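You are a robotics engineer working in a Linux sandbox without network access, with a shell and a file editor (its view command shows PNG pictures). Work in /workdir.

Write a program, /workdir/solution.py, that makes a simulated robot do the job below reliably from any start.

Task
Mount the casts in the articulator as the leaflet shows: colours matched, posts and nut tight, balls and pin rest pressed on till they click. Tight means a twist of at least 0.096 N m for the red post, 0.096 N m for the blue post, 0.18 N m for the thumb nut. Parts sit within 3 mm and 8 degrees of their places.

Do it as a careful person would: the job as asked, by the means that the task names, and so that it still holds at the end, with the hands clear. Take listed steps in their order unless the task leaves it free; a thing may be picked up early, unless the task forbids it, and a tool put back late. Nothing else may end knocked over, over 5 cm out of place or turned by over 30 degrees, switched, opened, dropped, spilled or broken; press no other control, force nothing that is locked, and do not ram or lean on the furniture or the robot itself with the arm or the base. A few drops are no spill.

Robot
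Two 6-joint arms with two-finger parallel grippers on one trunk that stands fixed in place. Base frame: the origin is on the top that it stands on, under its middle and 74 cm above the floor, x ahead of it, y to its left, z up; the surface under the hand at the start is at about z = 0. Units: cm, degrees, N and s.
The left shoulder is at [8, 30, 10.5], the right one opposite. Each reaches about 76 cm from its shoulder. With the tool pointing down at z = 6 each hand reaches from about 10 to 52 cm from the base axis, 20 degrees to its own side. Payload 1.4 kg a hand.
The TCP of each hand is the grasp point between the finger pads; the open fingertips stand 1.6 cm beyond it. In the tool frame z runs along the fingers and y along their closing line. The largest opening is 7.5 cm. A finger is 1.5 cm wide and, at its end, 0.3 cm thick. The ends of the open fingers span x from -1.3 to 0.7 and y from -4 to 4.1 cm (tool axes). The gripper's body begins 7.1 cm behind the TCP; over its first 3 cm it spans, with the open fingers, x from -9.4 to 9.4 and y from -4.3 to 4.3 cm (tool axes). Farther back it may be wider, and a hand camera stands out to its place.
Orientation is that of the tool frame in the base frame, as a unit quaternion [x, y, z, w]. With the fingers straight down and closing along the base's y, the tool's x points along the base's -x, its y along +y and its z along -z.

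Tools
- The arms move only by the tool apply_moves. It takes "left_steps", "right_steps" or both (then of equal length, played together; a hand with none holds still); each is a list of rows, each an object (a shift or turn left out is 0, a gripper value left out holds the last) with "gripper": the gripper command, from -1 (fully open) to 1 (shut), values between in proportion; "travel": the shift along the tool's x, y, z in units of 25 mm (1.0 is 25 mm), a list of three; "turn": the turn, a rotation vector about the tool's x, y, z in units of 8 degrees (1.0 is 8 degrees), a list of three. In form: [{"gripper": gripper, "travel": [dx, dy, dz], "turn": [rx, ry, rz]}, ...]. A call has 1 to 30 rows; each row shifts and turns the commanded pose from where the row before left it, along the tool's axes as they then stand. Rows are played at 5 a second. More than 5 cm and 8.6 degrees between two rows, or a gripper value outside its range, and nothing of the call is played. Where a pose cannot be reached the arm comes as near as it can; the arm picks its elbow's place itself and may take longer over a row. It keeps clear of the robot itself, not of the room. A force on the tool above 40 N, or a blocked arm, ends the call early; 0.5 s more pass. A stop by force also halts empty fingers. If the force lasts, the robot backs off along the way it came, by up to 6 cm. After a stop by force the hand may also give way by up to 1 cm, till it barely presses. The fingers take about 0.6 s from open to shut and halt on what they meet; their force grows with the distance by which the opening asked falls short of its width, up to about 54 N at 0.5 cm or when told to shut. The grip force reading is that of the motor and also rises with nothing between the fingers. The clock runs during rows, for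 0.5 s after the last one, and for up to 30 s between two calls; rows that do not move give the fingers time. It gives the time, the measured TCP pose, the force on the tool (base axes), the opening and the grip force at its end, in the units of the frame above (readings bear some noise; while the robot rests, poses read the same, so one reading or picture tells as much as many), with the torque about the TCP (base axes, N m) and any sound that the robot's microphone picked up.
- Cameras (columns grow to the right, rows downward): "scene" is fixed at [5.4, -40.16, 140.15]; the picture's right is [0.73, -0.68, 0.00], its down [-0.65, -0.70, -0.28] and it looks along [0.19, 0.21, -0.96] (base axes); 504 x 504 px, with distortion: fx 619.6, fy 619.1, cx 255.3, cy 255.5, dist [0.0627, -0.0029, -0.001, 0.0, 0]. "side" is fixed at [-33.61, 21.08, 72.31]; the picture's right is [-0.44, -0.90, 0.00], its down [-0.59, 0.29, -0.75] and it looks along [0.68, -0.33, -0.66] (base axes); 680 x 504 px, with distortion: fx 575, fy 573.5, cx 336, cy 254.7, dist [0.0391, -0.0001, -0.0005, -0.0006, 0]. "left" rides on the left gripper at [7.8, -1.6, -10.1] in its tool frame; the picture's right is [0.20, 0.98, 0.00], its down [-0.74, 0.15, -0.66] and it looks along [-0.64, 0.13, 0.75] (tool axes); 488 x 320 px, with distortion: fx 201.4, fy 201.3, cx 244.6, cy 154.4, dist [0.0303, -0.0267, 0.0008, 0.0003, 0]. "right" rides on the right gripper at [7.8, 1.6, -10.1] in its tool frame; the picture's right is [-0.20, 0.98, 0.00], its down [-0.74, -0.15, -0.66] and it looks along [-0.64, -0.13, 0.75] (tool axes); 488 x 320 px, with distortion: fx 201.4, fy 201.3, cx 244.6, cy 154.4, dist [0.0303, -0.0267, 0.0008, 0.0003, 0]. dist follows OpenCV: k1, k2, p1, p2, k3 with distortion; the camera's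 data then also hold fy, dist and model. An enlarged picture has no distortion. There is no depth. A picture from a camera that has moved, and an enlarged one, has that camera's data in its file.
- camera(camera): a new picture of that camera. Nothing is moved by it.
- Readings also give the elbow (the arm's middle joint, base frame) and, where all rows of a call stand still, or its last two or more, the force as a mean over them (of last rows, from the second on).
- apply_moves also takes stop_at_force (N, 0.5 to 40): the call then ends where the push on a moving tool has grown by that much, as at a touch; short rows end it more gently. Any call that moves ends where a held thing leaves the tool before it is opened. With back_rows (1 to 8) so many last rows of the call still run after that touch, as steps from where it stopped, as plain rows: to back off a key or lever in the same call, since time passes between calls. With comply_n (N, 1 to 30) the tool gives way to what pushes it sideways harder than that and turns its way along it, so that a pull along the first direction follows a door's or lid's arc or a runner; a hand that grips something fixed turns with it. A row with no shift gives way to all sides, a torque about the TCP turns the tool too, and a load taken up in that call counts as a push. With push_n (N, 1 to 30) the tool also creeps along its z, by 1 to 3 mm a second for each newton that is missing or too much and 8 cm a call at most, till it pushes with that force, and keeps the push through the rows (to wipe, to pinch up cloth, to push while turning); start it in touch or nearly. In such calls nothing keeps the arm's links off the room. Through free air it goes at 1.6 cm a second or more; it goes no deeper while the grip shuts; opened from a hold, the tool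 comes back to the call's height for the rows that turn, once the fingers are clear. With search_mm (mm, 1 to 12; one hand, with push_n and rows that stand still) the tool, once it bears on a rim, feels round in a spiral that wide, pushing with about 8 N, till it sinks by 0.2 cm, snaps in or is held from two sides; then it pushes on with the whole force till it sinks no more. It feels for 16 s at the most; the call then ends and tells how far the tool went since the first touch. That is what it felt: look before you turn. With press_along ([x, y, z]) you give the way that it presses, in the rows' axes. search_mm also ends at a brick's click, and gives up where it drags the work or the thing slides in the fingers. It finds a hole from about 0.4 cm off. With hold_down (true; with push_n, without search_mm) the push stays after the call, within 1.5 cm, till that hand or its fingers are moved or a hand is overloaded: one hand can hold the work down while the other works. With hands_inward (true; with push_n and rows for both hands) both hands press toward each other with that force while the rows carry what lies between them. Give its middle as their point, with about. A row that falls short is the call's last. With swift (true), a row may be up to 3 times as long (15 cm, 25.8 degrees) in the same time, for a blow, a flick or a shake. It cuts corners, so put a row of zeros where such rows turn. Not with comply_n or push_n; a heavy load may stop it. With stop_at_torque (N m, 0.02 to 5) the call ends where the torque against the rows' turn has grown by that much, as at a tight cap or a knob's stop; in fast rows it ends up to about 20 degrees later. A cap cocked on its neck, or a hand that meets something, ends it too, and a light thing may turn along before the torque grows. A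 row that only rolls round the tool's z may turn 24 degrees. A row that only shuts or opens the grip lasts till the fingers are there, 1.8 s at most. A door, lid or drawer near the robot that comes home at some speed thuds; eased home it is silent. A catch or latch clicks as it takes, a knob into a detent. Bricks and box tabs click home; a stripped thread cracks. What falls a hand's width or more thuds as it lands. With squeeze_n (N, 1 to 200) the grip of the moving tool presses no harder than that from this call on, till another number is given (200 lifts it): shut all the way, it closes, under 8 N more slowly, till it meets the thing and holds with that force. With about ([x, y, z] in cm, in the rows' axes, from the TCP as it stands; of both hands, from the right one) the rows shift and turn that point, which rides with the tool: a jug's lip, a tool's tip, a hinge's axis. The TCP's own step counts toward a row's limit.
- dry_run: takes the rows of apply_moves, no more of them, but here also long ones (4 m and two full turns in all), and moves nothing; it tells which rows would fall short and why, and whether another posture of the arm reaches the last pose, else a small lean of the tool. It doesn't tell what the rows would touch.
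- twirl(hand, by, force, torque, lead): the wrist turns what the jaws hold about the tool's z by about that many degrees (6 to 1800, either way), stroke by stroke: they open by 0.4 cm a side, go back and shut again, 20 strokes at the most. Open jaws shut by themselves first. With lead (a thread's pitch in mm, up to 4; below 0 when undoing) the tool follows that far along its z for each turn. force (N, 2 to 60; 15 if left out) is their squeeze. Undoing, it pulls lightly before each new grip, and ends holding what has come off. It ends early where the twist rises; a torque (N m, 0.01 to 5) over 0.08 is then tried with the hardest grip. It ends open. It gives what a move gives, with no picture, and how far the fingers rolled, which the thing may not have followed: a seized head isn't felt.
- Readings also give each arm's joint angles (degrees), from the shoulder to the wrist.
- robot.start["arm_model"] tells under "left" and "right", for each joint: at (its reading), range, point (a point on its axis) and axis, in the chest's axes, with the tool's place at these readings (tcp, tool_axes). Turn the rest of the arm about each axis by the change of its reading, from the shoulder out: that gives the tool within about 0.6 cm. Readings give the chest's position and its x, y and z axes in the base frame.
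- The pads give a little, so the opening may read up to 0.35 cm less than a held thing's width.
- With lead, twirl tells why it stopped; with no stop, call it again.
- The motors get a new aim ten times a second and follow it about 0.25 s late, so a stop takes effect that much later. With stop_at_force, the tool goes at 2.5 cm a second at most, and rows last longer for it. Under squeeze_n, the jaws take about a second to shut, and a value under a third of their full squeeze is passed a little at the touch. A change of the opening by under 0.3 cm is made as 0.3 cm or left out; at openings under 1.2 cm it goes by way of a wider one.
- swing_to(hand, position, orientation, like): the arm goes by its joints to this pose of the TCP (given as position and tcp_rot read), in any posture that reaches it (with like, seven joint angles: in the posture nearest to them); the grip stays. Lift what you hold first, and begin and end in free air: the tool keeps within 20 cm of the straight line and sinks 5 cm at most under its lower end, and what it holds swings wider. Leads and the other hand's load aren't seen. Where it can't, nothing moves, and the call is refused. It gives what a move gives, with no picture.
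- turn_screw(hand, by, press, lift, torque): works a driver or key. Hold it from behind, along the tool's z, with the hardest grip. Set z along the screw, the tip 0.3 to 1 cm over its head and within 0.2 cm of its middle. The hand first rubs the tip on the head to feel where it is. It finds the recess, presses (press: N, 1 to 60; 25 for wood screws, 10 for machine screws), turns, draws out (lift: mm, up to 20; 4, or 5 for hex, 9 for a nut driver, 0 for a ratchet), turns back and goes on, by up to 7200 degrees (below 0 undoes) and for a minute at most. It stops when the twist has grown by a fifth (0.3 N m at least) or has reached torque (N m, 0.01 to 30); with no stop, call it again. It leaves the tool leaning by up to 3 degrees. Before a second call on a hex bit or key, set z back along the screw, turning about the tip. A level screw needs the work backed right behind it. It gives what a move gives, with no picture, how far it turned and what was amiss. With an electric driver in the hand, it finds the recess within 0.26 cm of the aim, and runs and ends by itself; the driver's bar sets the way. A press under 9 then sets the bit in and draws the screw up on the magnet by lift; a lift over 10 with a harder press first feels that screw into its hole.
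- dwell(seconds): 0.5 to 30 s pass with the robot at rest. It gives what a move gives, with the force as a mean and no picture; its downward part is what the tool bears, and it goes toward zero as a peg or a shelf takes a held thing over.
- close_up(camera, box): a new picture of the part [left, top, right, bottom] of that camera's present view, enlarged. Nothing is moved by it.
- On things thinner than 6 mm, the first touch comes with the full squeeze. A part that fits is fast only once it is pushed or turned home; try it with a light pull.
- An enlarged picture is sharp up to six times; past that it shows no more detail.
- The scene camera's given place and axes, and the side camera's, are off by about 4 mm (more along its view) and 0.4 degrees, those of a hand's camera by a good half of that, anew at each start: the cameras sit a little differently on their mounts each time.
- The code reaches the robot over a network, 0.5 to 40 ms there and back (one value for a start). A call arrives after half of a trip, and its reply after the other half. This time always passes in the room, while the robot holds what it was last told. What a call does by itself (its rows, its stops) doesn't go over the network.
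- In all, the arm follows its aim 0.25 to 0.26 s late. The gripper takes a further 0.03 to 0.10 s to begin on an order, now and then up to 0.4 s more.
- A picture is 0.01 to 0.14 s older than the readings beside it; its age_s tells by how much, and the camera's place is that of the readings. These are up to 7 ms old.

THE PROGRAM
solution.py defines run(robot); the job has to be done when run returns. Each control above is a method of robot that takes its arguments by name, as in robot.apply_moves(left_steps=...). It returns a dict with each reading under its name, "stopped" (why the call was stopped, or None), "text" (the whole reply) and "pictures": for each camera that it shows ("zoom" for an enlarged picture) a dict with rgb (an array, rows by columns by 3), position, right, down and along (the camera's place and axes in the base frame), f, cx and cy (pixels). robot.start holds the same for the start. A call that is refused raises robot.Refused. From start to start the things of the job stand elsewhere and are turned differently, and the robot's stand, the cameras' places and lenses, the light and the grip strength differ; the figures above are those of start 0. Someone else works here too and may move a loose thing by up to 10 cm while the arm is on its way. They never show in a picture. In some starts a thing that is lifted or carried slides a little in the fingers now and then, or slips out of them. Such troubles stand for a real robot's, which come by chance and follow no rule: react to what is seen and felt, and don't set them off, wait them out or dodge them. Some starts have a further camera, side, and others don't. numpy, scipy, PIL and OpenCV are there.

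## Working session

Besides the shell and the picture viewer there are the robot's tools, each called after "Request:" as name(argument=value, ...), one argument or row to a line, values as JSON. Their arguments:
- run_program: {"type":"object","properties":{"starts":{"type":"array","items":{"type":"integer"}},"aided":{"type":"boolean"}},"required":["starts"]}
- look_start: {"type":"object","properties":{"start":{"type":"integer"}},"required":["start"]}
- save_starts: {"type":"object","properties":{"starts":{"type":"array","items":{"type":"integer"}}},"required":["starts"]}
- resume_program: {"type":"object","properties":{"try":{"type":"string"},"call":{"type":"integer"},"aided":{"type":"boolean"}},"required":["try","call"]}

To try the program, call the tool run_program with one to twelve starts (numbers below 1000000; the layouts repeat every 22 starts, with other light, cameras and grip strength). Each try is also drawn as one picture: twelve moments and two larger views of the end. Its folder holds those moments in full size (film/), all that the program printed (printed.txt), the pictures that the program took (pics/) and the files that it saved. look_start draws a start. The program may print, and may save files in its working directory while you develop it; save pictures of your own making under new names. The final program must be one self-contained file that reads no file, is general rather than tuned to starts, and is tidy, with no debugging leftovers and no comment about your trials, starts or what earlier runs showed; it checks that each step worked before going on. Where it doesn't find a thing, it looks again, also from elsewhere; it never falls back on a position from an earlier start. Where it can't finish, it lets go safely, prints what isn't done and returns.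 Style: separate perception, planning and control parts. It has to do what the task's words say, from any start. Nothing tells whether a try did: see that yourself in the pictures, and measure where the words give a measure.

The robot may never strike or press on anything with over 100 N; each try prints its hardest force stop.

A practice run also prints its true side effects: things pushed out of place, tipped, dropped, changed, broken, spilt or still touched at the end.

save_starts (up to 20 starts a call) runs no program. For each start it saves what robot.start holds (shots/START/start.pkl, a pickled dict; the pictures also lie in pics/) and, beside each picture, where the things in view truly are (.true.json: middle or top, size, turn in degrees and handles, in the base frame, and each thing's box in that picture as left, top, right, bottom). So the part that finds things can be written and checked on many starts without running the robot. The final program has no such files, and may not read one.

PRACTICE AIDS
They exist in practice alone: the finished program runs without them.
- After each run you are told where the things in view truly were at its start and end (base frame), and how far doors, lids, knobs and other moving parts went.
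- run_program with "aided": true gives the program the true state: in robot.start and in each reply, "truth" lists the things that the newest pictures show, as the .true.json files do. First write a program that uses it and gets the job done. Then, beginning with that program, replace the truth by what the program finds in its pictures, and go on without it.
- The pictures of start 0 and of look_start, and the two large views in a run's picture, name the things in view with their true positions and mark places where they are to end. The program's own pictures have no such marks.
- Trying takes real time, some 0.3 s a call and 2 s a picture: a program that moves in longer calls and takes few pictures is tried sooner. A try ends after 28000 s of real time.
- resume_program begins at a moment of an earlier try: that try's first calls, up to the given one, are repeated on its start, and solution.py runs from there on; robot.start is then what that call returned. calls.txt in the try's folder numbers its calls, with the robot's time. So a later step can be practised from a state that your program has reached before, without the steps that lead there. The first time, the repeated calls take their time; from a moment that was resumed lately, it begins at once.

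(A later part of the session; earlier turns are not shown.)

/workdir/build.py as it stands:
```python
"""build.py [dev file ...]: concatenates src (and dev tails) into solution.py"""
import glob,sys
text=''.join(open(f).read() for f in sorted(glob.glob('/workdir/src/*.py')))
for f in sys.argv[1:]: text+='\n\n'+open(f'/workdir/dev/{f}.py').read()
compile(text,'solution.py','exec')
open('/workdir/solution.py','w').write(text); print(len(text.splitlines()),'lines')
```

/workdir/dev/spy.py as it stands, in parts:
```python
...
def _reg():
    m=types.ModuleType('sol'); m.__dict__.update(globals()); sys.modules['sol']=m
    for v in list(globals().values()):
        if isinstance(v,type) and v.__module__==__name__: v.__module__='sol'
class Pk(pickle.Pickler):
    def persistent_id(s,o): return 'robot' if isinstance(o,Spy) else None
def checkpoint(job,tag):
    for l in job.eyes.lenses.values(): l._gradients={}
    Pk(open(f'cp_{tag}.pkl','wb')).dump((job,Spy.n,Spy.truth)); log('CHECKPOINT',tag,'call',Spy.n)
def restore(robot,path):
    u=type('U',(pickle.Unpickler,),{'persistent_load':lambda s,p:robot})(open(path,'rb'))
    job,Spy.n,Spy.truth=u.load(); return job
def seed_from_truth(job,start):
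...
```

```bash
cd /workdir && cat src/c_vision.py src/c_weyes.py src/d_kinematics.py
```

```text
# ======================================================================================
# Perception: fitting shapes to pictures
# ======================================================================================


class Picture:
    """A picture without distortion, and the pose that the robot gives for its camera."""

    def __init__(self, data):
        self.rgb = np.ascontiguousarray(data["rgb"], np.float32)
        self.size = np.array(self.rgb.shape[1::-1])
        self.focal, self.centre = data["f"], np.array([data["cx"], data["cy"]]) - 0.5
        self.read_pose = camera_pose(data)
        self._gradients = {}

    def project(self, points):
        return self.focal * points[..., :2] / np.maximum(points[..., 2:], 0.5) + self.centre

    def inside(self, pixels, border=3):
        return ((pixels > border) & (pixels < self.size - 1 - border)).all(-1)

    def gradients(self, blur):
        """The colour gradients along columns and rows, and the brightness, at one blur."""
        if blur not in self._gradients:
            soft = cv2.GaussianBlur(self.rgb, (0, 0), blur)
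            slopes = [cv2.Sobel(soft, cv2.CV_32F, dx, 1 - dx, scale=1 / 8) for dx in (1, 0)]
            self._gradients[blur] = *slopes, cv2.GaussianBlur(self.rgb.mean(2), (0, 0), 2 * blur) + 25
        return self._gradients[blur]


def camera_pose(data):
    return pose(data["position"], rot(rotvec(np.array([data["right"], data["down"], data["along"]]).T)))


def sample(image, pixels):
    grid = np.ascontiguousarray(pixels, np.float32).reshape(pixels.shape[0], -1, 2)
    return cv2.remap(image, grid, None, cv2.INTER_LINEAR, borderMode=cv2.BORDER_REPLICATE).reshape(
        pixels.shape[:-1] + image.shape[2:])


@dataclass
class Outline:
    """The edge points of a shape that a picture should show."""
    points: np.ndarray
    pixels: np.ndarray
    normals: np.ndarray
    weights: np.ndarray
    rim: np.ndarray


def visible_outline(picture, shape, T, others=()):
    """The outline of a shape at pose T in the camera's frame; others (shape, pose) may hide it."""
    eye = inverse(T)[:3, 3]
    points, tangents, lengths, outward, rim = shape.outline(eye)
    placed = carry(T, points)
    pixels = picture.project(placed)
    shown = np.flatnonzero(picture.inside(pixels) & (placed[:, 2] > 2))
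    for other, P in [(shape, T), *others]:
        probes = carry(inverse(P) @ T, points[shown] + 0.04 * outward[shown])
        its_eye, free = inverse(P)[:3, 3], np.ones(len(shown), bool)
        if (norm(np.cross(unit(probes - its_eye), other.centre - its_eye)) < other.radius).any():
            for solid in other.solids:
                free &= ~solid.blocks(its_eye, probes)
        shown = shown[free]
    along = (picture.project(placed[shown] + 0.01 * tangents[shown] @ T[:3, :3].T) - pixels[shown]) / 0.01
    normals = unit(along)[:, ::-1] * (1, -1)
    return Outline(points[shown], pixels[shown], normals, lengths[shown] * norm(along), rim[shown])


def edge_candidates(picture, outline, reach, blur, count=4):
    """The strongest edges near each outline point: their offsets along its normal, and strengths."""
    gx, gy, brightness = picture.gradients(blur)
    step = max(0.5, blur / 2)
    offsets = np.arange(-np.ceil(reach / step) - 1, np.ceil(reach / step) + 2) * step
    n = outline.normals[:, None]
    t = n[..., ::-1] * (1, -1)
    places = outline.pixels[:, None] + offsets[:, None] * n
    dx, dy = (sum(sample(g, places + s * t) for s in (-1.5, 0, 1.5)) / 3 for g in (gx, gy))
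    across, along = (norm(dx * v[..., :1] + dy * v[..., 1:]) for v in (n, t))
    left, middle, right = across[:, :-2], across[:, 1:-1], across[:, 2:]
    peak = (middle > left) & (middle >= right) & picture.inside(places[:, 1:-1], 1)
    contrast = np.maximum(across - 1.5 * along, 0)[:, 1:-1] * blur / sample(brightness, places[:, 1:-1])
    strength = np.where(peak, contrast ** 2 / (contrast ** 2 + 0.04 ** 2), 0)
    exact = offsets[1:-1] + step * np.clip((right - left) / (2 * (2 * middle - left - right) + 1e-9), -0.5, 0.5)
    best = np.argsort(-strength * np.exp(-0.5 * (exact / reach) ** 2), 1)[:, :count]
    return np.take_along_axis(exact, best, 1), np.take_along_axis(strength, best, 1)


def edge_misses(picture, outline, candidates, T, width):
    """For the shape at pose T: each outline point's way to its edge, and the trust in that."""
    offsets, strengths = candidates
    moved = ((picture.project(carry(T, outline.points)) - outline.pixels) * outline.normals).sum(1)
    misses = offsets - moved[:, None]
    likely = strengths * np.exp(-0.5 * (misses / width) ** 2)
    total = likely.sum(1)
    return (likely * misses).sum(1) / (total + 1e-9), total / (total + 0.25)


def pixel_slopes(picture, points, normals, T):
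    """How far points of a shape move along these directions of the picture with a step of T."""
    placed = carry(T, points)
    pull = picture.focal / placed[:, 2:] * np.c_[normals, -(normals * placed[:, :2]).sum(1) / placed[:, 2]] @ T[:3, :3]
    return np.c_[pull, np.cross(points, pull)]


def best_shift(picture, outlines, covariance):
    """The shift in the picture that lays outlines best on its edges, given the shift's covariance."""
    pixels, normals, weights = (np.concatenate([getattr(o, k) for o in outlines]) for k in ("pixels", "normals", "weights"))
    gx, gy, brightness = picture.gradients(1.5)
    doubled = np.stack([(gx * gx - gy * gy).sum(2), 2 * (gx * gy).sum(2)], -1)
    doubled /= (norm(doubled) + (0.03 * brightness) ** 2)[..., None]
    reach = int(np.clip(3.5 * np.sqrt(covariance.diagonal().max()), 4, 160))
    field_ = cv2.GaussianBlur(doubled.astype(np.float32), (0, 0), np.clip(reach / 25, 1, 3))
    stamp = np.zeros_like(field_)
    columns, rows = np.round(pixels).astype(int).clip(0, picture.size - 1).T
    np.add.at(stamp, (rows, columns), weights[:, None] * np.c_[normals[:, 0] ** 2 - normals[:, 1] ** 2, 2 * normals.prod(1)])
    score = cv2.matchTemplate(cv2.copyMakeBorder(field_, *[reach] * 4, cv2.BORDER_CONSTANT), stamp, cv2.TM_CCORR)
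    shifts = np.stack(np.meshgrid(*[np.arange(-reach, reach + 1.0)] * 2), -1)
    unlikely = (shifts @ np.linalg.inv(covariance + 4 * np.eye(2)) * shifts).sum(-1)
    return shifts.reshape(-1, 2)[(score / score.max() - 0.02 * unlikely).argmax()]


@dataclass
class Fit:
    """A shape's pose in the camera's frame, and what the picture alone says about a step from it."""
    pose: np.ndarray
    information: np.ndarray
    gradient: np.ndarray
    match: float
    length: float


def first_guess(picture, outlines, poses, covariance, groups, scale):
    """Steps that shift each group of outlines in turn onto the picture's edges."""
    steps = np.zeros(len(covariance))
    for group in groups:
        group = [k for k in group if len(outlines[k].points) > 5]
        slope, total = np.zeros((2, len(steps))), sum(outlines[k].weights.sum() for k in group)
        for k in group:
            middle = np.tile(outlines[k].points.mean(0), (2, 1))
            slope[:, 6 * k:6 * k + 6] = pixel_slopes(picture, middle, np.eye(2), poses[k]) * outlines[k].weights.sum() / total
        doubt = slope @ covariance @ slope.T
        if np.sqrt(doubt.trace()) > 0.12 * scale:
            moved = [(outlines[k], poses[k] @ nudge(steps[6 * k:6 * k + 6])) for k in group]
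            shift = best_shift(picture, [replace(o, pixels=picture.project(carry(T, o.points))) for o, T in moved], doubt)
            gain = covariance @ slope.T @ np.linalg.inv(doubt + (0.04 * scale) ** 2 * np.eye(2))
            steps, covariance = steps + gain @ shift, covariance - gain @ slope @ covariance
    return steps


def fit_shapes(picture, shapes, poses, covariance, others=(), groups=(), start=None):
    """Fit shapes whose expected poses in the camera's frame have this joint covariance.

    Others (shape, pose) only hide them. The search sets out from the steps in start, and first
    shifts each group of shapes as a whole.
    """
    count = len(shapes)
    steps = np.zeros((count, 6)) if start is None else start.reshape(count, 6).copy()

    def placed():
        return [T @ nudge(s) for T, s in zip(poses, steps)]

    def outlines():
        now = list(zip(shapes, placed()))
        return [visible_outline(picture, *now[k], now[:k] + now[k + 1:] + list(others)) for k in range(count)]

    def evidence(seen, found, width):
        information, gradient, trusts = np.zeros((count, 6, 6)), np.zeros((count, 6)), [np.zeros(0)] * count
        for k, (outline, candidates, T) in enumerate(zip(seen, found, placed())):
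            if candidates is not None:
                miss, trusts[k] = edge_misses(picture, outline, candidates, T, width)
                slope = pixel_slopes(picture, outline.points, outline.normals, T)
                weighted = slope.T * trusts[k] * outline.weights / (25 * width ** 2)
                information[k], gradient[k] = weighted @ slope, weighted @ miss
        return information, gradient, trusts

    scale = picture.focal / np.mean([max(point(T, s.centre)[2], 5) for s, T in zip(shapes, poses)])
    if groups:
        steps += first_guess(picture, outlines(), placed(), covariance, groups, scale).reshape(count, 6)
    fine = float(np.clip(0.025 * scale, 0.7, 1.2))
    for width in (np.array([0.16, 0.09, 0.05, 0]) * scale).clip(fine):
        seen = outlines()
        blur = 1.0 if width < 3.5 else 1.5
        found = [edge_candidates(picture, o, 3 * width, blur) if len(o.points) else None for o in seen]
        for _ in range(5):
            information, gradient, _ = evidence(seen, found, width)
            information = block_diag(*information)
            pulled = gradient.ravel() + information @ steps.ravel()
            steps = (covariance @ np.linalg.solve(np.eye(6 * count) + information @ covariance, pulled)).reshape(-1, 6)
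    fits = []
    for outline, T, information, gradient, trust in zip(seen, placed(), *evidence(seen, found, fine)):
        weights = outline.weights * np.where(outline.rim, 1, 0.5)
        match = float(trust @ weights / (weights.sum() + 1e-9) / 0.8)
        fits.append(Fit(T, information, gradient, match, outline.weights.sum() / scale))
    return fits


# ======================================================================================
# Perception: looking at known things
# ======================================================================================

SIDES = ("left", "right")
GOOD_MATCH = 0.45


def reading_pose(reading, side):
    return pose(reading[f"{side}_position"], Rotation.from_quat(reading[f"{side}_tcp_rot"]).as_matrix())


class Eyes:
    """Takes enlarged pictures, fits the things in them and hands the result to the belief."""

    def __init__(self, robot, belief):
        self.robot, self.belief = robot, belief
        self.lenses = {name: Picture(robot.start["pictures"][name]) for name in SIDES + ("scene",)}
        self.openings = {side: robot.start[f"{side}_grip_width"] for side in SIDES}
        self.random = np.random.default_rng(0)
        belief.put("scene camera", None, self.lenses["scene"].read_pose, spread((0.35, 0.35, 0.6), 0.35))
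        for side in SIDES:
            mount = inverse(reading_pose(robot.start, side)) @ self.lenses[side].read_pose
            belief.put(f"{side} camera", side, mount, spread((0.2, 0.2, 0.3), 0.25))

    def picture(self, camera, points, margin):
        """An enlarged picture around points of the room, with a margin in cm."""
        lens = self.lenses[camera]
        seen = carry(inverse(self.belief.pose(f"{camera} camera")), points)
        pixels = lens.project(seen).clip(0, lens.size)
        reach = (pixels.max(0) - pixels.min(0)) / 2 + margin * lens.focal / max(np.median(seen[:, 2]), 5)
        half = lens.size / 2 * np.clip((2 * reach / lens.size).max(), 1 / 6, 0.995)
        middle = np.clip((pixels.max(0) + pixels.min(0)) / 2, half + 0.1, lens.size - half - 0.1)
        reply = self.robot.close_up(camera=camera, box=np.r_[middle - half, middle + half].tolist())
        return Picture(reply["pictures"]["zoom"])

    def look(self, camera, names, focus=None):
        """Look at the named things, or at points of them; returns how well each one matched."""
        if focus is None:
            focus = np.vstack([carry(self.belief.pose(n), SHAPES[n].corners) for n in names])
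        doubt = np.sqrt(self.belief.expect(names, f"{camera} camera")[1].diagonal().reshape(-1, 6)[:, :3].sum(1).max())
        return self.study(self.picture(camera, focus, 0.7 + 2.5 * doubt), camera, names)

    def study(self, picture, camera, names):
        """Fit the named things, and the others in view, to a picture."""
        belief, frame = self.belief, f"{camera} camera"
        back = inverse(belief.pose(frame))
        hands = [(hand_shape(self.openings[side]), back @ belief.pose(side)) for side in SIDES]
        in_view = {n: back @ belief.pose(n) for n in belief.frames if n in SHAPES}
        in_view = {n: T for n, T in in_view.items() if n in names or shows(picture, SHAPES[n], T)}
        fitted = sorted(in_view, key=lambda n: (n not in names, -SHAPES[n].radius))[:max(len(names), 6)]
        others = hands + [(SHAPES[n], T) for n, T in in_view.items() if n not in fitted]
        poses, covariance = belief.expect(fitted, frame)
        free = [k for k, n in enumerate(fitted) if belief.root(n) != camera]
        groups = [free] + [[k] for k, n in enumerate(fitted) if n in names]
        best = None
        for attempt in range(self._attempts(covariance)):
            start = self.random.multivariate_normal(np.zeros(len(covariance)), 0.7 * covariance * (attempt > 0),
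                                                    check_valid="ignore", method="eigh")
            fits = fit_shapes(picture, [SHAPES[n] for n in fitted], poses, covariance, others, groups, start)
            score = sum(f.length * (f.match - 0.3) for f in fits) / sum(f.length for f in fits + [Fit(*[1e-9] * 5)])
            if best is None or score > best[0]:
                best = score, fits
            if score > 0.33:
                break
        fits = dict(zip(fitted, best[1]))
        good = [(n, frame, f.pose, f.information, f.gradient) for n, f in fits.items() if f.match > GOOD_MATCH and f.length > 2]
        if good:
            belief.absorb(good)
        return fits

    @staticmethod
    def _attempts(covariance):
        turn = np.sqrt(covariance.diagonal().reshape(-1, 6)[:, 3:].sum(1).max())
        return 12 if turn > 3 * DEG else 4 if turn > 1.5 * DEG else 1


def shows(picture, shape, T):
    corners = carry(T, shape.corners[::3])
    return (picture.inside(picture.project(corners)) & (corners[:, 2] > 3)).mean() > 0.15
# ======================================================================================
# Planning: the arms' kinematics and room
# ======================================================================================

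JOINTS = [0, 1, 3, 4, 5, 6]
DOWN = np.diag([-1.0, 1.0, -1.0])
FULL_OPENING = 7.5


def angle_about(axis, a, b):
    """The turn about an axis that takes direction a towards direction b."""
    return np.arctan2(np.cross(a, b) @ axis, (a * b).sum(-1) - (a @ axis) * (b @ axis))


class Chain:
    """One arm as the robot describes it: six turning joints, the middle three parallel."""

    def __init__(self, model, chest):
        self.rest = np.array(model["at"])[JOINTS] * DEG
        self.limits = np.array(model["range"])[JOINTS] * DEG
        self.points = np.array(model["point"])[JOINTS] + chest
        self.axes = unit(np.array(model["axis"])[JOINTS])
        self.tool = pose(np.array(model["tcp"]) + chest, rot(rotvec(np.array(model["tool_axes"]).T)))
        self.wrist = self.points[5] + self.axes[5] * ((self.points[4] - self.points[5]) @ self.axes[5])
        self.foot = self.points[0] * (1, 1, 0)

    def links(self, q):
        """How each link has moved from the rest posture: six poses for each posture."""
        out, T = [], np.eye(4)
        for j in range(6):
            R = rot((q[..., j, None] - self.rest[j]) * self.axes[j])
            T = T @ pose(self.points[j] - R @ self.points[j], R)
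            out.append(T)
        return out

    def forward(self, q):
        return self.links(q)[5] @ self.tool

    def rates(self, q, at=(0, 0, 0)):
        """How fast a point of the tool shifts and turns (base axes) with each joint."""
        links = self.links(q)
        place = point(links[5] @ self.tool, at)
        axes = [L[..., :3, :3] @ a for L, a in zip(links, self.axes)]
        return np.stack([np.concatenate([np.cross(a, place - point(L, p)), a], -1)
                         for L, a, p in zip(links, axes, self.points)], -1)

    def slack(self, q):
        return np.minimum(q - self.limits[:, 0], self.limits[:, 1] - q).min(-1)

    def within(self, q, margin=0.3 * DEG):
        return np.clip(q, self.limits[:, 0] + margin, self.limits[:, 1] - margin)

    def solve(self, T):
        """Joint angles (elbow up) for tool poses, and how far they stay inside their range."""
        single = T.ndim == 2
        G = T.reshape(-1, 4, 4) @ inverse(self.tool)
        (a1, a2, a3, a4, a5, a6), (p1, p2, p3, p4) = self.axes, self.points[:4]
        ahead = np.cross(a2, Z)
        wrist = point(G, self.wrist) - p1
        side = np.arcsin(np.clip((self.wrist - p1) @ a2 / (norm(wrist[:, :2]) + 1e-9), -1, 1))
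        t1 = angle_about(a1, ahead, wrist) - side * a1[2]
        back = rot(-t1[:, None] * a1)
        R = back @ G[:, :3, :3]
        roll_axis = R @ a6
        lean = np.cross(a5, a6) @ a2
        t5 = np.sign(lean) * (np.arcsin(np.clip(roll_axis @ a2, -1, 1)) - np.arcsin(a6 @ a2))
        R5 = rot(t5[:, None] * a5)
        pitch = angle_about(a2, R5 @ a6, roll_axis)
        R4 = rot(pitch[:, None] * a2)
        t6 = angle_about(a6, a5, np.swapaxes(R4 @ R5, 1, 2) @ R @ a5)
        reach = (back @ wrist[..., None])[..., 0] + p1 - R4 @ (self.wrist - p4) - p2
        upper, fore = (v - np.multiply.outer(v @ a2, a2) for v in (p3 - p2, p4 - p3))
        span = norm(reach - np.outer(reach @ a2, a2))
        cosine = (span ** 2 - upper @ upper - fore @ fore) / (2 * norm(upper) * norm(fore))
        bend = np.arccos(np.clip(cosine, -1, 1)) - angle_about(a2, upper, fore)
        t2 = angle_about(a2, upper + rot(bend[:, None] * a2) @ fore, reach)
        turns = np.stack([t1, t2, bend * (a3 @ a2), (pitch - t2 - bend) * (a4 @ a2), t5, t6], -1)
        q = wrap(turns + self.rest)
        slack = np.where(np.abs(cosine) < 1, self.slack(q), -np.abs(cosine))
        return (q[0], slack[0]) if single else (q, slack)
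```

```bash
cd /workdir && cat src/e_room.py src/f_planner.py src/g_arm.py dev/view.py
```

```text
def _finger_balls():
    """Balls (x, y outward from the pad, z, radius) that fill one finger, in tool axes."""
    balls = []
    for z, left, thick in ((1.45, -1.0, 0.3), (1.0, -1.4, 0.42), (0.5, -1.85, 0.56), (0.0, -2.3, 0.7),
                           (-0.7, -3.0, 0.95), (-1.5, -3.9, 1.25), (-2.4, -5.2, 1.7), (-3.4, -7.0, 2.2),
                           (-4.7, -9.4, 2.4)):
        r = thick / 2
        count = int(min(5, np.ceil((0.55 - left) / (2.2 * r)) + 1))
        balls += [(x, r, z, r) for x in np.linspace(left + r, 0.55 - r, count)]
    return np.array(balls)


FINGER_BALLS = _finger_balls()


def hand_balls(opening, camera_side):
    """Balls (x, y, z, radius) that fill the hand with its camera, in tool axes."""
    fingers = [(FINGER_BALLS + (0, opening / 2, 0, 0)) * (1, side, 1, 1) for side in (1, -1)]
    body = [(x, y, -6.7, 1.5) for x in (-8.0, -5.6, -3.2, -0.7) for y in (-3.0, -1.0, 1.0, 3.0)]
    body += [(-4.56, 0, z, 3.4) for z in (-10.0, -13.0, -16.0)] + [(-8.0, 0, -9.7, 2.2)]
    body += [(x, camera_side * (x + 2) / 6.5, -11.7, 0.9) for x in (0.0, 2.0, 4.0, 6.0)]
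    body += [(8.6, camera_side * 1.75, -11.0, 1.9)]
    return np.vstack(fingers + [body])


def link_balls(chain):
    """Balls that fill the arm's links at the rest posture: (link, balls) pairs."""
    _, shoulder, elbow, pitch, yaw, _ = chain.points
    upward = unit(np.cross(pitch - elbow, chain.axes[1]))
    knee = elbow + 4.5 * upward + 4 * unit(pitch - elbow)

    def row(a, b, count, radius):
        return np.c_[np.linspace(a, b, count), np.full(count, radius)]

    return [(1, row(shoulder + 0.3 * (elbow - shoulder), elbow, 5, 4.6)),
            (2, row(knee, pitch, 7, 4.3)),
            (3, row((pitch + yaw) / 2, yaw, 2, 4.3)),
            (4, row(chain.wrist, chain.wrist, 1, 3.8))]


class Room:
    """The table top and upright boxes with rounded corners that an arm has to keep clear of."""

    def __init__(self, boxes):
        poses, self.halves, self.rounding = (np.array(column, np.float32) for column in zip(*boxes))
        self.frames, self.centres = inverse(poses).astype(np.float32), poses[:, :3, 3]
        self.sizes = norm(self.halves)

    def clearance(self, balls, table=0.0):
        """The least free space, up to 5 cm, around each set of balls (n x m x 4)."""
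        centres, radii = balls[..., :3].astype(np.float32), balls[..., 3].astype(np.float32)
        least = np.minimum((centres[..., 2] - radii).min(-1) + table, 5.0)
        low, high = (centres - radii[..., None]).min(1), (centres + radii[..., None]).max(1)
        away = norm(np.maximum(np.maximum(low[:, None] - self.centres, self.centres - high[:, None]), 0))
        for k, near in enumerate((away - self.sizes < 5.0).T):
            if not near.any():
                continue
            over = np.abs(centres[near] @ self.frames[k, :3, :3].T + self.frames[k, :3, 3]) - self.halves[k]
            dx, dy = over[..., 0] + self.rounding[k], over[..., 1] + self.rounding[k]
            flat = np.hypot(np.maximum(dx, 0), np.maximum(dy, 0)) + np.minimum(np.maximum(dx, dy), 0)
            flat -= self.rounding[k]
            tall = over[..., 2]
            distance = np.hypot(np.maximum(flat, 0), np.maximum(tall, 0)) + np.minimum(np.maximum(flat, tall), 0)
            least[near] = np.minimum(least[near], (distance - radii[near]).min(-1))
        return least


JOINT_WEIGHTS = np.array([40.0, 40.0, 35.0, 25.0, 20.0, 14.0])


def joint_way(a, b, step=1.5):
    count = int(np.ceil(norm((b - a) * JOINT_WEIGHTS) / step)) + 1
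    return np.linspace(a, b, max(count, 2))


def find_route(start, goal, clearance, draw, margin):
    """Postures that lead from start to goal and keep a margin, except close to their ends."""
    ends = np.array([start, goal])
    at_ends = np.minimum(clearance(ends) - 0.15, margin)

    def free(a, b):
        way = joint_way(a, b)
        away = norm((way[:, None] - ends) * JOINT_WEIGHTS)
        needed = np.minimum((at_ends + 0.1 * away).min(1), margin)
        return all((clearance(way[s]) >= needed[s]).all() for s in (np.s_[len(way) // 2 % 4::4], np.s_[:]))

    if free(start, goal):
        return [start, goal]
    random = np.random.default_rng(0)
    trees = [([start], [None]), ([goal], [None])]

    def grow(tree, aim, longest):
        nodes, parents = tree
        distances = norm((np.array(nodes) - aim) * JOINT_WEIGHTS)
        k = int(distances.argmin())
        new = nodes[k] + (aim - nodes[k]) * min(1, longest / (distances[k] + 1e-9))
        if not free(nodes[k], new):
            return None
        nodes.append(new)
        parents.append(k)
        return new

    def branch(tree):
        k, out = len(tree[0]) - 1, []
        while k is not None:
            out.append(tree[0][k])
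            k = tree[1][k]
        return out

    for turn, aim in enumerate(draw(random)):
        new = grow(trees[turn % 2], aim, random.uniform(6, 30))
        if new is not None and grow(trees[1 - turn % 2], new, np.inf) is not None:
            route = branch(trees[0])[::-1] + branch(trees[1])[1:]
            break
    else:
        return None
    for _ in range(2):
        dense = [route[0]] + [q for a, b in zip(route, route[1:]) for q in joint_way(a, b, 8)[1:]]
        route, k = [dense[0]], 0
        while k < len(dense) - 1:
            k = next((j for j in range(len(dense) - 1, k + 1, -1) if free(dense[k], dense[j])), k + 1)
            route.append(dense[k])
        route = route[::-1]
    return route


# ======================================================================================
# Planning: grips and moves
# ======================================================================================

PAD = np.array([(x, 0, z) for z in np.arange(1.6, -1.6, -0.1) for x in np.arange(0.5, max(-1.5, -2.3 + 0.81 * z) - 0.01, -0.1)])


@dataclass
class Grip:
    """A pose of the tool in a part's frame, the part's width between the pads, and a penalty."""
    pose: np.ndarray
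    width: float
    cost: float


def grips_at(centre, heights, width, yaws, tilts=range(-50, 51, 10), cost=0.0):
    """Grips whose pads close on an upright line of a part, between two heights.

    At yaw 0 they close along the part's y. A tilt turns the tool about its closing line.
    """
    out = []
    for tilt in tilts:
        lean = DOWN @ rot(tilt * DEG * Y)
        pad = PAD @ lean.T
        lift = heights[0] - pad[:, 2].min()
        ahead = -pad[pad[:, 2] + lift < heights[1] + 0.01, 0].mean() if tilt else 0.0
        out += [Grip(flat_pose(*centre, yaw * DEG) @ pose((ahead, 0, lift), lean), width, cost + abs(tilt) / 25) for yaw in yaws]
    return out


def both_ways(*yaws):
    return [yaw + half for yaw in yaws for half in (0, 180)]


ANY_YAW = range(0, 360, 15)
GRIPS = {
    "red post": grips_at((0, 0), (4.2, 6.7), 1.8, ANY_YAW),
    "beam": grips_at((0, 0), (0.15, 1.0), 2.2, both_ways(0)),
    "red ball": grips_at((0, 0), (0.25, 1.3), 1.8, ANY_YAW),
    "green plate": grips_at((0, 0), (0.2, 1.0), 5.6, ANY_YAW),
    "pin rest": grips_at((0, 0), (0.25, 1.2), 3.0, ANY_YAW),
    "lower cast": grips_at((0, 0), (0.9, 2.3), 5.6, both_ways(0)) + grips_at((0, 1.4), (0.9, 2.3), 6.65, both_ways(90), cost=0.5)
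    + [g for s in (-1, 1) for g in grips_at((-0.51 * s, 0.14), (0.9, 2.3), 6.5, both_ways(52 * s), cost=0.5)],
    "wax bite": grips_at((0, -0.2), (0.15, 1.0), 5.1, both_ways(0)) + grips_at((0, 0.9), (0.15, 1.0), 6.6, both_ways(90), cost=0.5),
    "upper cast": grips_at((0, 0), (2.0, 3.7), 5.6, both_ways(0)) + grips_at((0, 1.4), (2.0, 3.7), 6.65, both_ways(90), cost=0.5)
    + [g for s in (-1, 1) for g in grips_at((-0.51 * s, 0.14), (2.0, 3.7), 6.5, both_ways(52 * s), cost=0.5)],
    "upper arm": grips_at((0, 2.6), (0.45, 1.2), 2.4, both_ways(90)),
    "incisal pin": grips_at((0, 0), (10.0, 11.6), 1.4, ANY_YAW),
    "thumb nut": grips_at((0, 0), (0.3, 1.6), 2.8, ANY_YAW),
}
GRIPS.update({"blue post": GRIPS["red post"], "blue ball": GRIPS["red ball"], "orange plate": GRIPS["green plate"]})


def opening_for(width):
    return np.minimum(width + 1.3, FULL_OPENING)


def solid_box(solid):
    """The centre, half sizes and corner radius of a box around a solid."""
    halves = np.ptp(solid.corners, axis=0) / 2
    corners = np.abs(solid.corners - solid.centre)[:, :2]
    rounding = max(r for r in np.linspace(0, halves[:2].min(), 9)
                   if norm(np.maximum(corners - halves[:2] + r, 0)).max() < r + 0.06)
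    return solid.centre, halves, rounding


def box_balls(centre, halves, rounding):
    radius = max(halves.min(), 0.6)
    inner = np.maximum(halves - radius, 0)
    places = np.array(list(itertools.product(*(np.linspace(-h, h, int(np.ceil(h / radius)) + 1) for h in inner))))
    flat = np.maximum(np.abs(places[:, :2]) - halves[:2] + rounding, 0)
    excess = np.maximum(norm(flat) - max(rounding - radius, 0), 0) * (rounding > radius)
    places[:, :2] -= np.sign(places[:, :2]) * unit(flat) * excess[:, None]
    return np.c_[centre + places, np.full(len(places), radius)]


BOXES = {name: [solid_box(s) for s in shape.solids] for name, shape in SHAPES.items()}
BALLS = {name: np.vstack([box_balls(*box) for box in boxes]) for name, boxes in BOXES.items()}


def placed_balls(T, balls):
    centres = carry(T, balls[..., :3])
    return np.concatenate([centres, np.broadcast_to(balls[..., 3:], centres.shape[:-1] + (1,))], -1)


class Planner:
    """Finds postures, routes and grips that keep clear of everything that is known."""

    def __init__(self, belief, eyes):
        self.belief, self.eyes = belief, eyes
        self.obstacles = [(pose((0, 0, 40)), (4, 4, 40), 4), (pose((0, 0, 5)), (6, 6, 6), 6)]
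        self.link_balls = {side: link_balls(hand.chain) for side, hand in belief.hands.items()}

    def held(self, side):
        return [n for n in SHAPES if n in self.belief.frames and self.belief.root(n) == side]

    def body(self, side, joints, opening, load=None):
        """Balls that fill an arm, its hand and its load (balls in tool axes), for many postures."""
        hand = self.belief.hands[side]
        links = [shifted(L, hand.values[:3]) for L in hand.chain.links(joints + hand.joint_errors(hand.joints))]
        tool = links[5] @ hand.chain.tool
        balls = [placed_balls(links[k], b) for k, b in self.link_balls[side]]
        balls.append(placed_balls(tool, hand_balls(opening, 1 if side == "right" else -1)))
        return np.concatenate(balls + ([] if load is None else [placed_balls(tool, load)]), -2)

    def room(self, side, moved=None, with_other_arm=True):
        """What one arm has to keep clear of; moved gives other poses (or None) for some things."""
        poses = {n: self.belief.pose(n) for n in SHAPES if n in self.belief.frames and self.belief.root(n) is None}
        poses.update(moved or {})
        boxes = [(T @ pose(centre), halves, rounding) for n, T in poses.items() if T is not None
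                 for centre, halves, rounding in BOXES[n]]
        for other, hand in self.belief.hands.items():
            boxes.append((pose(hand.chain.foot + (0, 0, 0.5)), (4.2, 10.5, 1.0), 0.5))
            if other != side:
                boxes.append((pose(hand.chain.foot + (0, 0, 7)), (6, 6, 8), 6))
            if other != side and with_other_arm:
                balls = self.body(other, hand.joints, self.eyes.openings[other])
                boxes += [(pose(b[:3]), (b[3] + 1,) * 3, b[3] + 1) for b in balls[balls[:, 3] > 0.75]]
        return Room(boxes + self.obstacles)

    def clearance(self, side, room, joints, opening, load=None, table=0.0):
        balls = self.body(side, joints, opening, load)
        own = Room([(pose(self.belief.hands[side].chain.foot + (0, 0, 6)), (5, 5, 8), 5)])
        return np.minimum(room.clearance(balls, table), own.clearance(balls[:, 12:], np.inf))

    def route(self, side, goal, opening):
        """Postures that lead the arm, with what it holds, to the posture goal."""
        hand, room = self.belief.hands[side], self.room(side)
        loads = [placed_balls(inverse(hand.pose) @ self.belief.pose(n), BALLS[n]) for n in self.held(side)]
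        load = np.vstack(loads) if loads else None

        def draw(random):
            for reach in (0.15, 0.3, 0.5, 0.9, 1.3):
                low, high = np.minimum(hand.joints, goal) - reach, np.maximum(hand.joints, goal) + reach
                yield from hand.chain.within(random.uniform(low, high, (60, 6)), 3 * DEG)

        for margin in (2.5, 1.2):
            route = find_route(hand.joints, goal, lambda q: self.clearance(side, room, q, opening, load), draw, margin)
            if route is not None:
                return np.array(route)
        raise Trouble(f"the {side} arm finds no free way")

    def eased(self, side, T):
        """The posture for a pose, with the tool leaning outward as far as the wrist needs it."""
        hand = self.belief.hands[side]
        axis = unit(np.cross(T[:3, 3] - hand.chain.foot, Z))
        joints, slack = hand.joints_for(np.array([turned(T, rot(a * DEG * axis), T[:3, 3]) for a in range(0, 50, 3)]))
        return joints[np.argmax(slack > 2 * DEG)] if slack.max() > 2 * DEG else None

    def grip_costs(self, side, grips, T, room, lift):
        """How bad each grip is for taking a part from the pose T, or for putting it there."""
        hand = self.belief.hands[side]
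        tools = T @ np.array([g.pose for g in grips])
        costs = np.full(len(grips), np.inf)
        ways = [hand.joints_for(shifted(tools, height * Z)) for height in (0, lift / 2, lift)]
        slack = np.min([s for _, s in ways], 0)
        widths = np.array([g.width for g in grips])
        for width in np.unique(widths[slack > 1.5 * DEG]):
            use = (slack > 1.5 * DEG) & (widths == width)
            free = np.min([self.clearance(side, room, q[use], opening_for(width), table=0.45) for q, _ in ways], 0)
            costs[use] = np.where(free > 0.15, 0.5 / free.clip(0.1) + 4 * DEG / slack[use], np.inf)
        return costs


# ======================================================================================
# Control: moving one arm
# ======================================================================================

FRICTION = np.array([0.15, 0.33, 0.33, 0.33, 0.22, 0.18]) * DEG


class Trouble(Exception):
    """A step that did not work out."""


def rows_between(A, B, shift=4.8, turn=8.4 * DEG):
    """Rows of apply_moves that take the commanded pose from A to B."""
    distance, angle = gap(A, B)
    way = between(A, B, np.linspace(0, 1, int(max(distance / shift, angle / turn)) + 2))
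    return [{"travel": (s[:3] / 2.5).tolist(), "turn": (s[3:] / (8 * DEG)).tolist()}
            for s in step_of(inverse(way[:-1]) @ way[1:])]


class Arm:
    """Moves one hand to true poses, in spite of the errors of its readings and of friction."""

    def __init__(self, robot, side, belief, eyes):
        self.robot, self.side, self.belief, self.eyes = robot, side, belief, eyes
        self.hand = belief.hands[side]
        self.chain, self.reading = self.hand.chain, robot.start
        self.aim, self.droop = reading_pose(robot.start, side), np.zeros(6)
        self.aim_known = False

    @property
    def pose(self):
        return self.hand.pose

    @property
    def opening(self):
        return self.reading[f"{self.side}_grip_width"]

    @property
    def force(self):
        return np.array(self.reading.get(f"{self.side}_mean force", self.reading[f"{self.side}_contact_force"]))

    def call(self, control, strain=0.0, **arguments):
        self.reading = getattr(self.robot, control)(**arguments)
        for side in SIDES:
            self.belief.follow(side, reading_pose(self.reading, side), strain * (side == self.side))
            self.eyes.openings[side] = self.reading[f"{side}_grip_width"]
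        if self.reading["stopped"] or "out of reach" in self.reading["text"]:
            self.lose_aim()
        return self.reading

    def lose_aim(self):
        """After a stop or a control that moves by itself, the commanded pose is only roughly known."""
        self.aim, self.aim_known = self.chain.forward(self.hand.joints + self.droop), False

    def regain_aim(self):
        if not self.aim_known:
            self.aim = self.chain.forward(self.chain.within(self.hand.joints + self.droop))
            self.call("swing_to", hand=self.side, position=self.aim[:3, 3].tolist(),
                      orientation=Rotation.from_matrix(self.aim[:3, :3]).as_quat().tolist())
            self.aim_known = True

    def command(self, postures, gripper=None, **options):
        """Command these postures one after the other; tells whether all of them were played."""
        aims = [self.aim, *self.chain.forward(self.chain.within(np.array(postures)))]
        rows = [(row, b) for a, b in zip(aims, aims[1:]) for row in rows_between(a, b)]
        for first in range(0, len(rows), 30):
            steps = [row if gripper is None else dict(row, gripper=gripper) for row, _ in rows[first:first + 30]]
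            self.aim = aims[-1]
            if self.call("apply_moves", **{f"{self.side}_steps": steps}, **options)["stopped"]:
                return False
        return True

    def _lead(self, goal):
        """The readings at which the joints are truly at goal, and how far the command must lead them."""
        way = goal - self.hand.joints - self.hand.play
        goal = goal - np.clip(self.hand.play - 5 * way, -self.hand.PLAY, self.hand.PLAY)
        return goal, self.droop + np.clip(2.3 * (goal - self.hand.joints), -FRICTION, FRICTION)

    def travel(self, route, opening=None):
        """Follow a route of postures through free air."""
        self.regain_aim()
        way = np.vstack([route[:1]] + [joint_way(a, b, 0.5)[1:] for a, b in zip(route, route[1:])])
        poses = self.chain.forward(way)
        steps = step_of(inverse(poses[:-1]) @ poses[1:])
        effort = np.r_[0, np.cumsum(np.maximum(norm(steps[:, :3]) / 4.2, norm(steps[:, 3:]) / (7.6 * DEG)) + 1e-6)]
        paces = np.convolve(np.ones(int(effort[-1]) + 1), (0.3, 0.4, 0.3))
        marks = np.cumsum(paces) * effort[-1] / paces.sum()
        postures = np.array([np.interp(marks, effort, column) for column in way.T]).T
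        lead = self.droop + np.clip(np.diff(postures, axis=0, prepend=way[:1]), -FRICTION, FRICTION)
        if not self.command(postures + lead, None if opening is None else gripper_value(opening)):
            raise Trouble(f"the {self.side} arm was stopped on its way: {self.reading['stopped']}")

    def glide(self, T, pace=1.0, learn=True, **options):
        """Move straight to the true pose T, by pace cm a row at most."""
        distance, angle = gap(self.pose, T)
        count = int(max(distance / pace, angle / (4 * DEG))) + 1
        way = self.hand.joints_for(between(self.pose, T, np.arange(1, count + 1) / count))[0]
        goal, lead = self._lead(way[-1])
        done = self.command(way + (goal - way[-1]) + lead, **options)
        if done and learn:
            self.droop += 0.45 * np.clip(goal - self.hand.joints, -0.6 * DEG, 0.6 * DEG)
        return done

    def settle(self, T, at=(0, 0, 0), within=(0.06, 0.15), tries=5, pace=1.0):
        """Glide till a point of the tool is where T puts it, within a level and an upright tolerance."""
        for _ in range(tries):
            miss = point(T, at) - point(self.pose, at)
            if norm(miss[:2]) < within[0] and abs(miss[2]) < within[1] and gap(self.pose, T)[1] < 0.8 * DEG:
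                return True
            if not self.glide(T, pace):
                raise Trouble(f"the {self.side} hand met something: {self.reading['stopped']}")
        return False

    def fingers(self, opening, **options):
        return self.call("apply_moves", **{f"{self.side}_steps": [{"gripper": gripper_value(opening)}]}, **options)


def gripper_value(opening):
    return float(np.clip(1 - 2 * opening / FULL_OPENING, -1, 1))
"""view.py run call[,call..] [cols] [raw]: overlays of saved looks -> pics/m1.png"""
import sys,glob
src=''.join(open(f).read() for f in sorted(glob.glob('/workdir/src/*.py')))+open('/workdir/dev/spy.py').read()
exec(compile(src,'sol','exec'))
sys.path.insert(0,'/workdir/dev')
from rect import tile,out
def load_look(run,n):
    d=pickle.load(open(f'/workdir/runs/{run}/looks/{n:04d}.pkl','rb')); R=d['read']
    d['pic']=Picture(dict(rgb=cv2.imread(f'/workdir/runs/{run}/looks/{n:04d}.png')[:,:,::-1],f=d['focal'],cx=d['centre'][0]+.5,cy=d['centre'][1]+.5,position=R[:3,3],right=R[:3,0],down=R[:3,1],along=R[:3,2]))
    return d
def looks_of(run): return sorted(int(f[-8:-4]) for f in glob.glob(f'/workdir/runs/{run}/looks/*.png'))
if __name__=='__main__':
    run=sys.argv[1]; have=looks_of(run); ns=[]
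    for a in sys.argv[2].split(','):
        lo,hi=(a.split('-')*2)[:2]; ns+=[n for n in have if int(lo)<=n<=int(hi)]
    cols=int(sys.argv[3]) if len(sys.argv)>3 else 3; ims=[]
    for n in ns:
        d=load_look(run,n); up=1.6 if cols<=2 else 1.08 if cols==3 else .82
        if d['camera']=='scene': up*=.66
        im=overlay(d['pic'],[] if len(sys.argv)>4 else [(SHAPES[k],f.pose) for k,f in d['fits'].items()],[(hand_shape(w),T) for w,T in d['hands']],up)
        cv2.putText(im,str(n),(4,16),0,.55,(255,0,255),2); ims.append(im)
    out(tile(ims,cols))
```

View /workdir/start0/pics/000_scene.png

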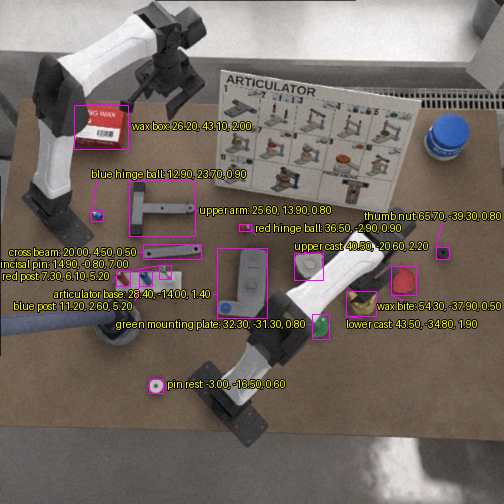

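```bash
cd /workdir && python3 - <<'E'
s=open('dev/spy.py').read()
s=s.replace("def checkpoint(job,tag):\n","def checkpoint(job,tag):\n    _reg()\n").replace("def restore(robot,path):\n","def restore(robot,path):\n    _reg()\n")
s=s.replace("if isinstance(v,type) and v.__module__==__name__: v.__module__='sol'","if isinstance(v,type) and v.__module__ in(__name__,'sol'): v.__module__='sol'")
open('dev/spy.py','w').write(s)
E
python3 build.py spy x0 x1; cat runs/011_start16/log.txt; ls runs/011_start16 pics
```

```text
1446 lines
[5 7s]   look left 0.3s: base m0.76 l226 d0.91 | beam m0.00 l0 d0.91 | lower cast m0.24 l11 d0.99 | upper cast m0.80 l34 d1.26 | wax bite m0.78 l20 d1.20 | orange plate m0.86 l5 d1.39
[7 11s]   look left 0.2s: base m0.74 l124 d0.67 | board m0.77 l47 d0.56 | beam m0.43 l7 d0.48 | incisal pin m0.47 l7 d0.52 | upper cast m0.76 l6 d0.66 | orange plate m0.98 l3 d0.75
[7 11s] cal [-1.05 -0.37 -0.17] [ 0.05 -0.16  0.01 -1.46  1.62 -0.22]
[7 11s]   truth base [19.6, -3.1, 1.4] yaw 102.0 tilt 0 [0.0, 2.7] belief [19.61 -3.15  1.5 ] yaw 102.3 tilt 0.0
pics:
m1.png

runs/011_start16:
calls.txt
cp_cal.pkl
film
film.png
log.txt
looks
pics
printed.txt
solution.py
```

Request:
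run_program(
  starts=[16],
  aided=true,
)

```text
start 16: the program ran to its end; ended at 44 s after 55 calls; force stops 0; side effects: wj red post is still touched; picture: runs/012_start16/film.png
truly, at the start (base frame, cm): articulator base middle [19.6, -3.1, 1.4], turned 102.0 degrees; cross beam middle [31.6, 15.5, 0.5], turned -85.0 degrees; green mounting plate middle [21.0, -18.6, 0.8], turned 132.0 degrees; lower cast middle [20.6, -29.6, 1.9], turned -117.0 degrees; wax bite middle [29.7, -41.5, 0.5], turned 132.0 degrees; upper cast middle [40.8, -10.6, 2.2], turned -45.0 degrees; orange mounting plate middle [41.9, -21.2, 1.5], turned 17.0 degrees; upper arm middle [44.2, 20.0, 0.8], turned -110.0 degrees; incisal pin middle [23.9, 11.1, 7.0], turned -99.0 degrees; red post middle [25.6, 21.3, 5.2], turned -99.0 degrees; red hinge ball middle [33.8, -31.8, 0.9], turned 81.0 degrees; blue post middle [24.8, 16.1, 5.2], turned -99.0 degrees; blue hinge ball middle [39.2, 6.5, 0.9], turned -116.0 degrees; pin rest middle [36.3, 42.5, 0.6], turned -133.0 degrees; thumb nut middle [40.2, -44.1, 0.8], turned -70.0 degrees; parts board middle [24.8, 16.1, 2.1], turned -99.0 degrees
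truly, at the end (base frame, cm): articulator base middle [19.6, -3.1, 1.4], turned 102.0 degrees; cross beam middle [31.6, 15.5, 0.5], turned -85.0 degrees; green mounting plate middle [21.0, -18.6, 0.8], turned 132.0 degrees; lower cast middle [20.6, -29.6, 1.9], turned -117.0 degrees; upper cast middle [40.8, -10.6, 2.2], turned -45.0 degrees; orange mounting plate middle [41.9, -21.2, 1.5], turned 17.0 degrees; upper arm middle [44.2, 20.0, 0.8], turned -110.0 degrees; incisal pin middle [23.9, 11.2, 7.0], turned -99.0 degrees; red post middle [15.0, -9.3, 8.6], turned -48.0 degrees; red hinge ball middle [33.8, -31.8, 0.9], turned 81.0 degrees; blue post middle [24.8, 16.1, 5.2], turned -99.0 degrees; blue hinge ball middle [39.2, 6.5, 0.9], turned -116.0 degrees; pin rest middle [36.3, 42.5, 0.6], turned -133.0 degrees; thumb nut middle [40.2, -44.1, 0.8], turned -70.0 degrees; parts board middle [24.8, 16.1, 2.1], turned -99.0 degrees; leaflet middle [58.1, -12.4, 13.3], turned -91.0 degrees
```

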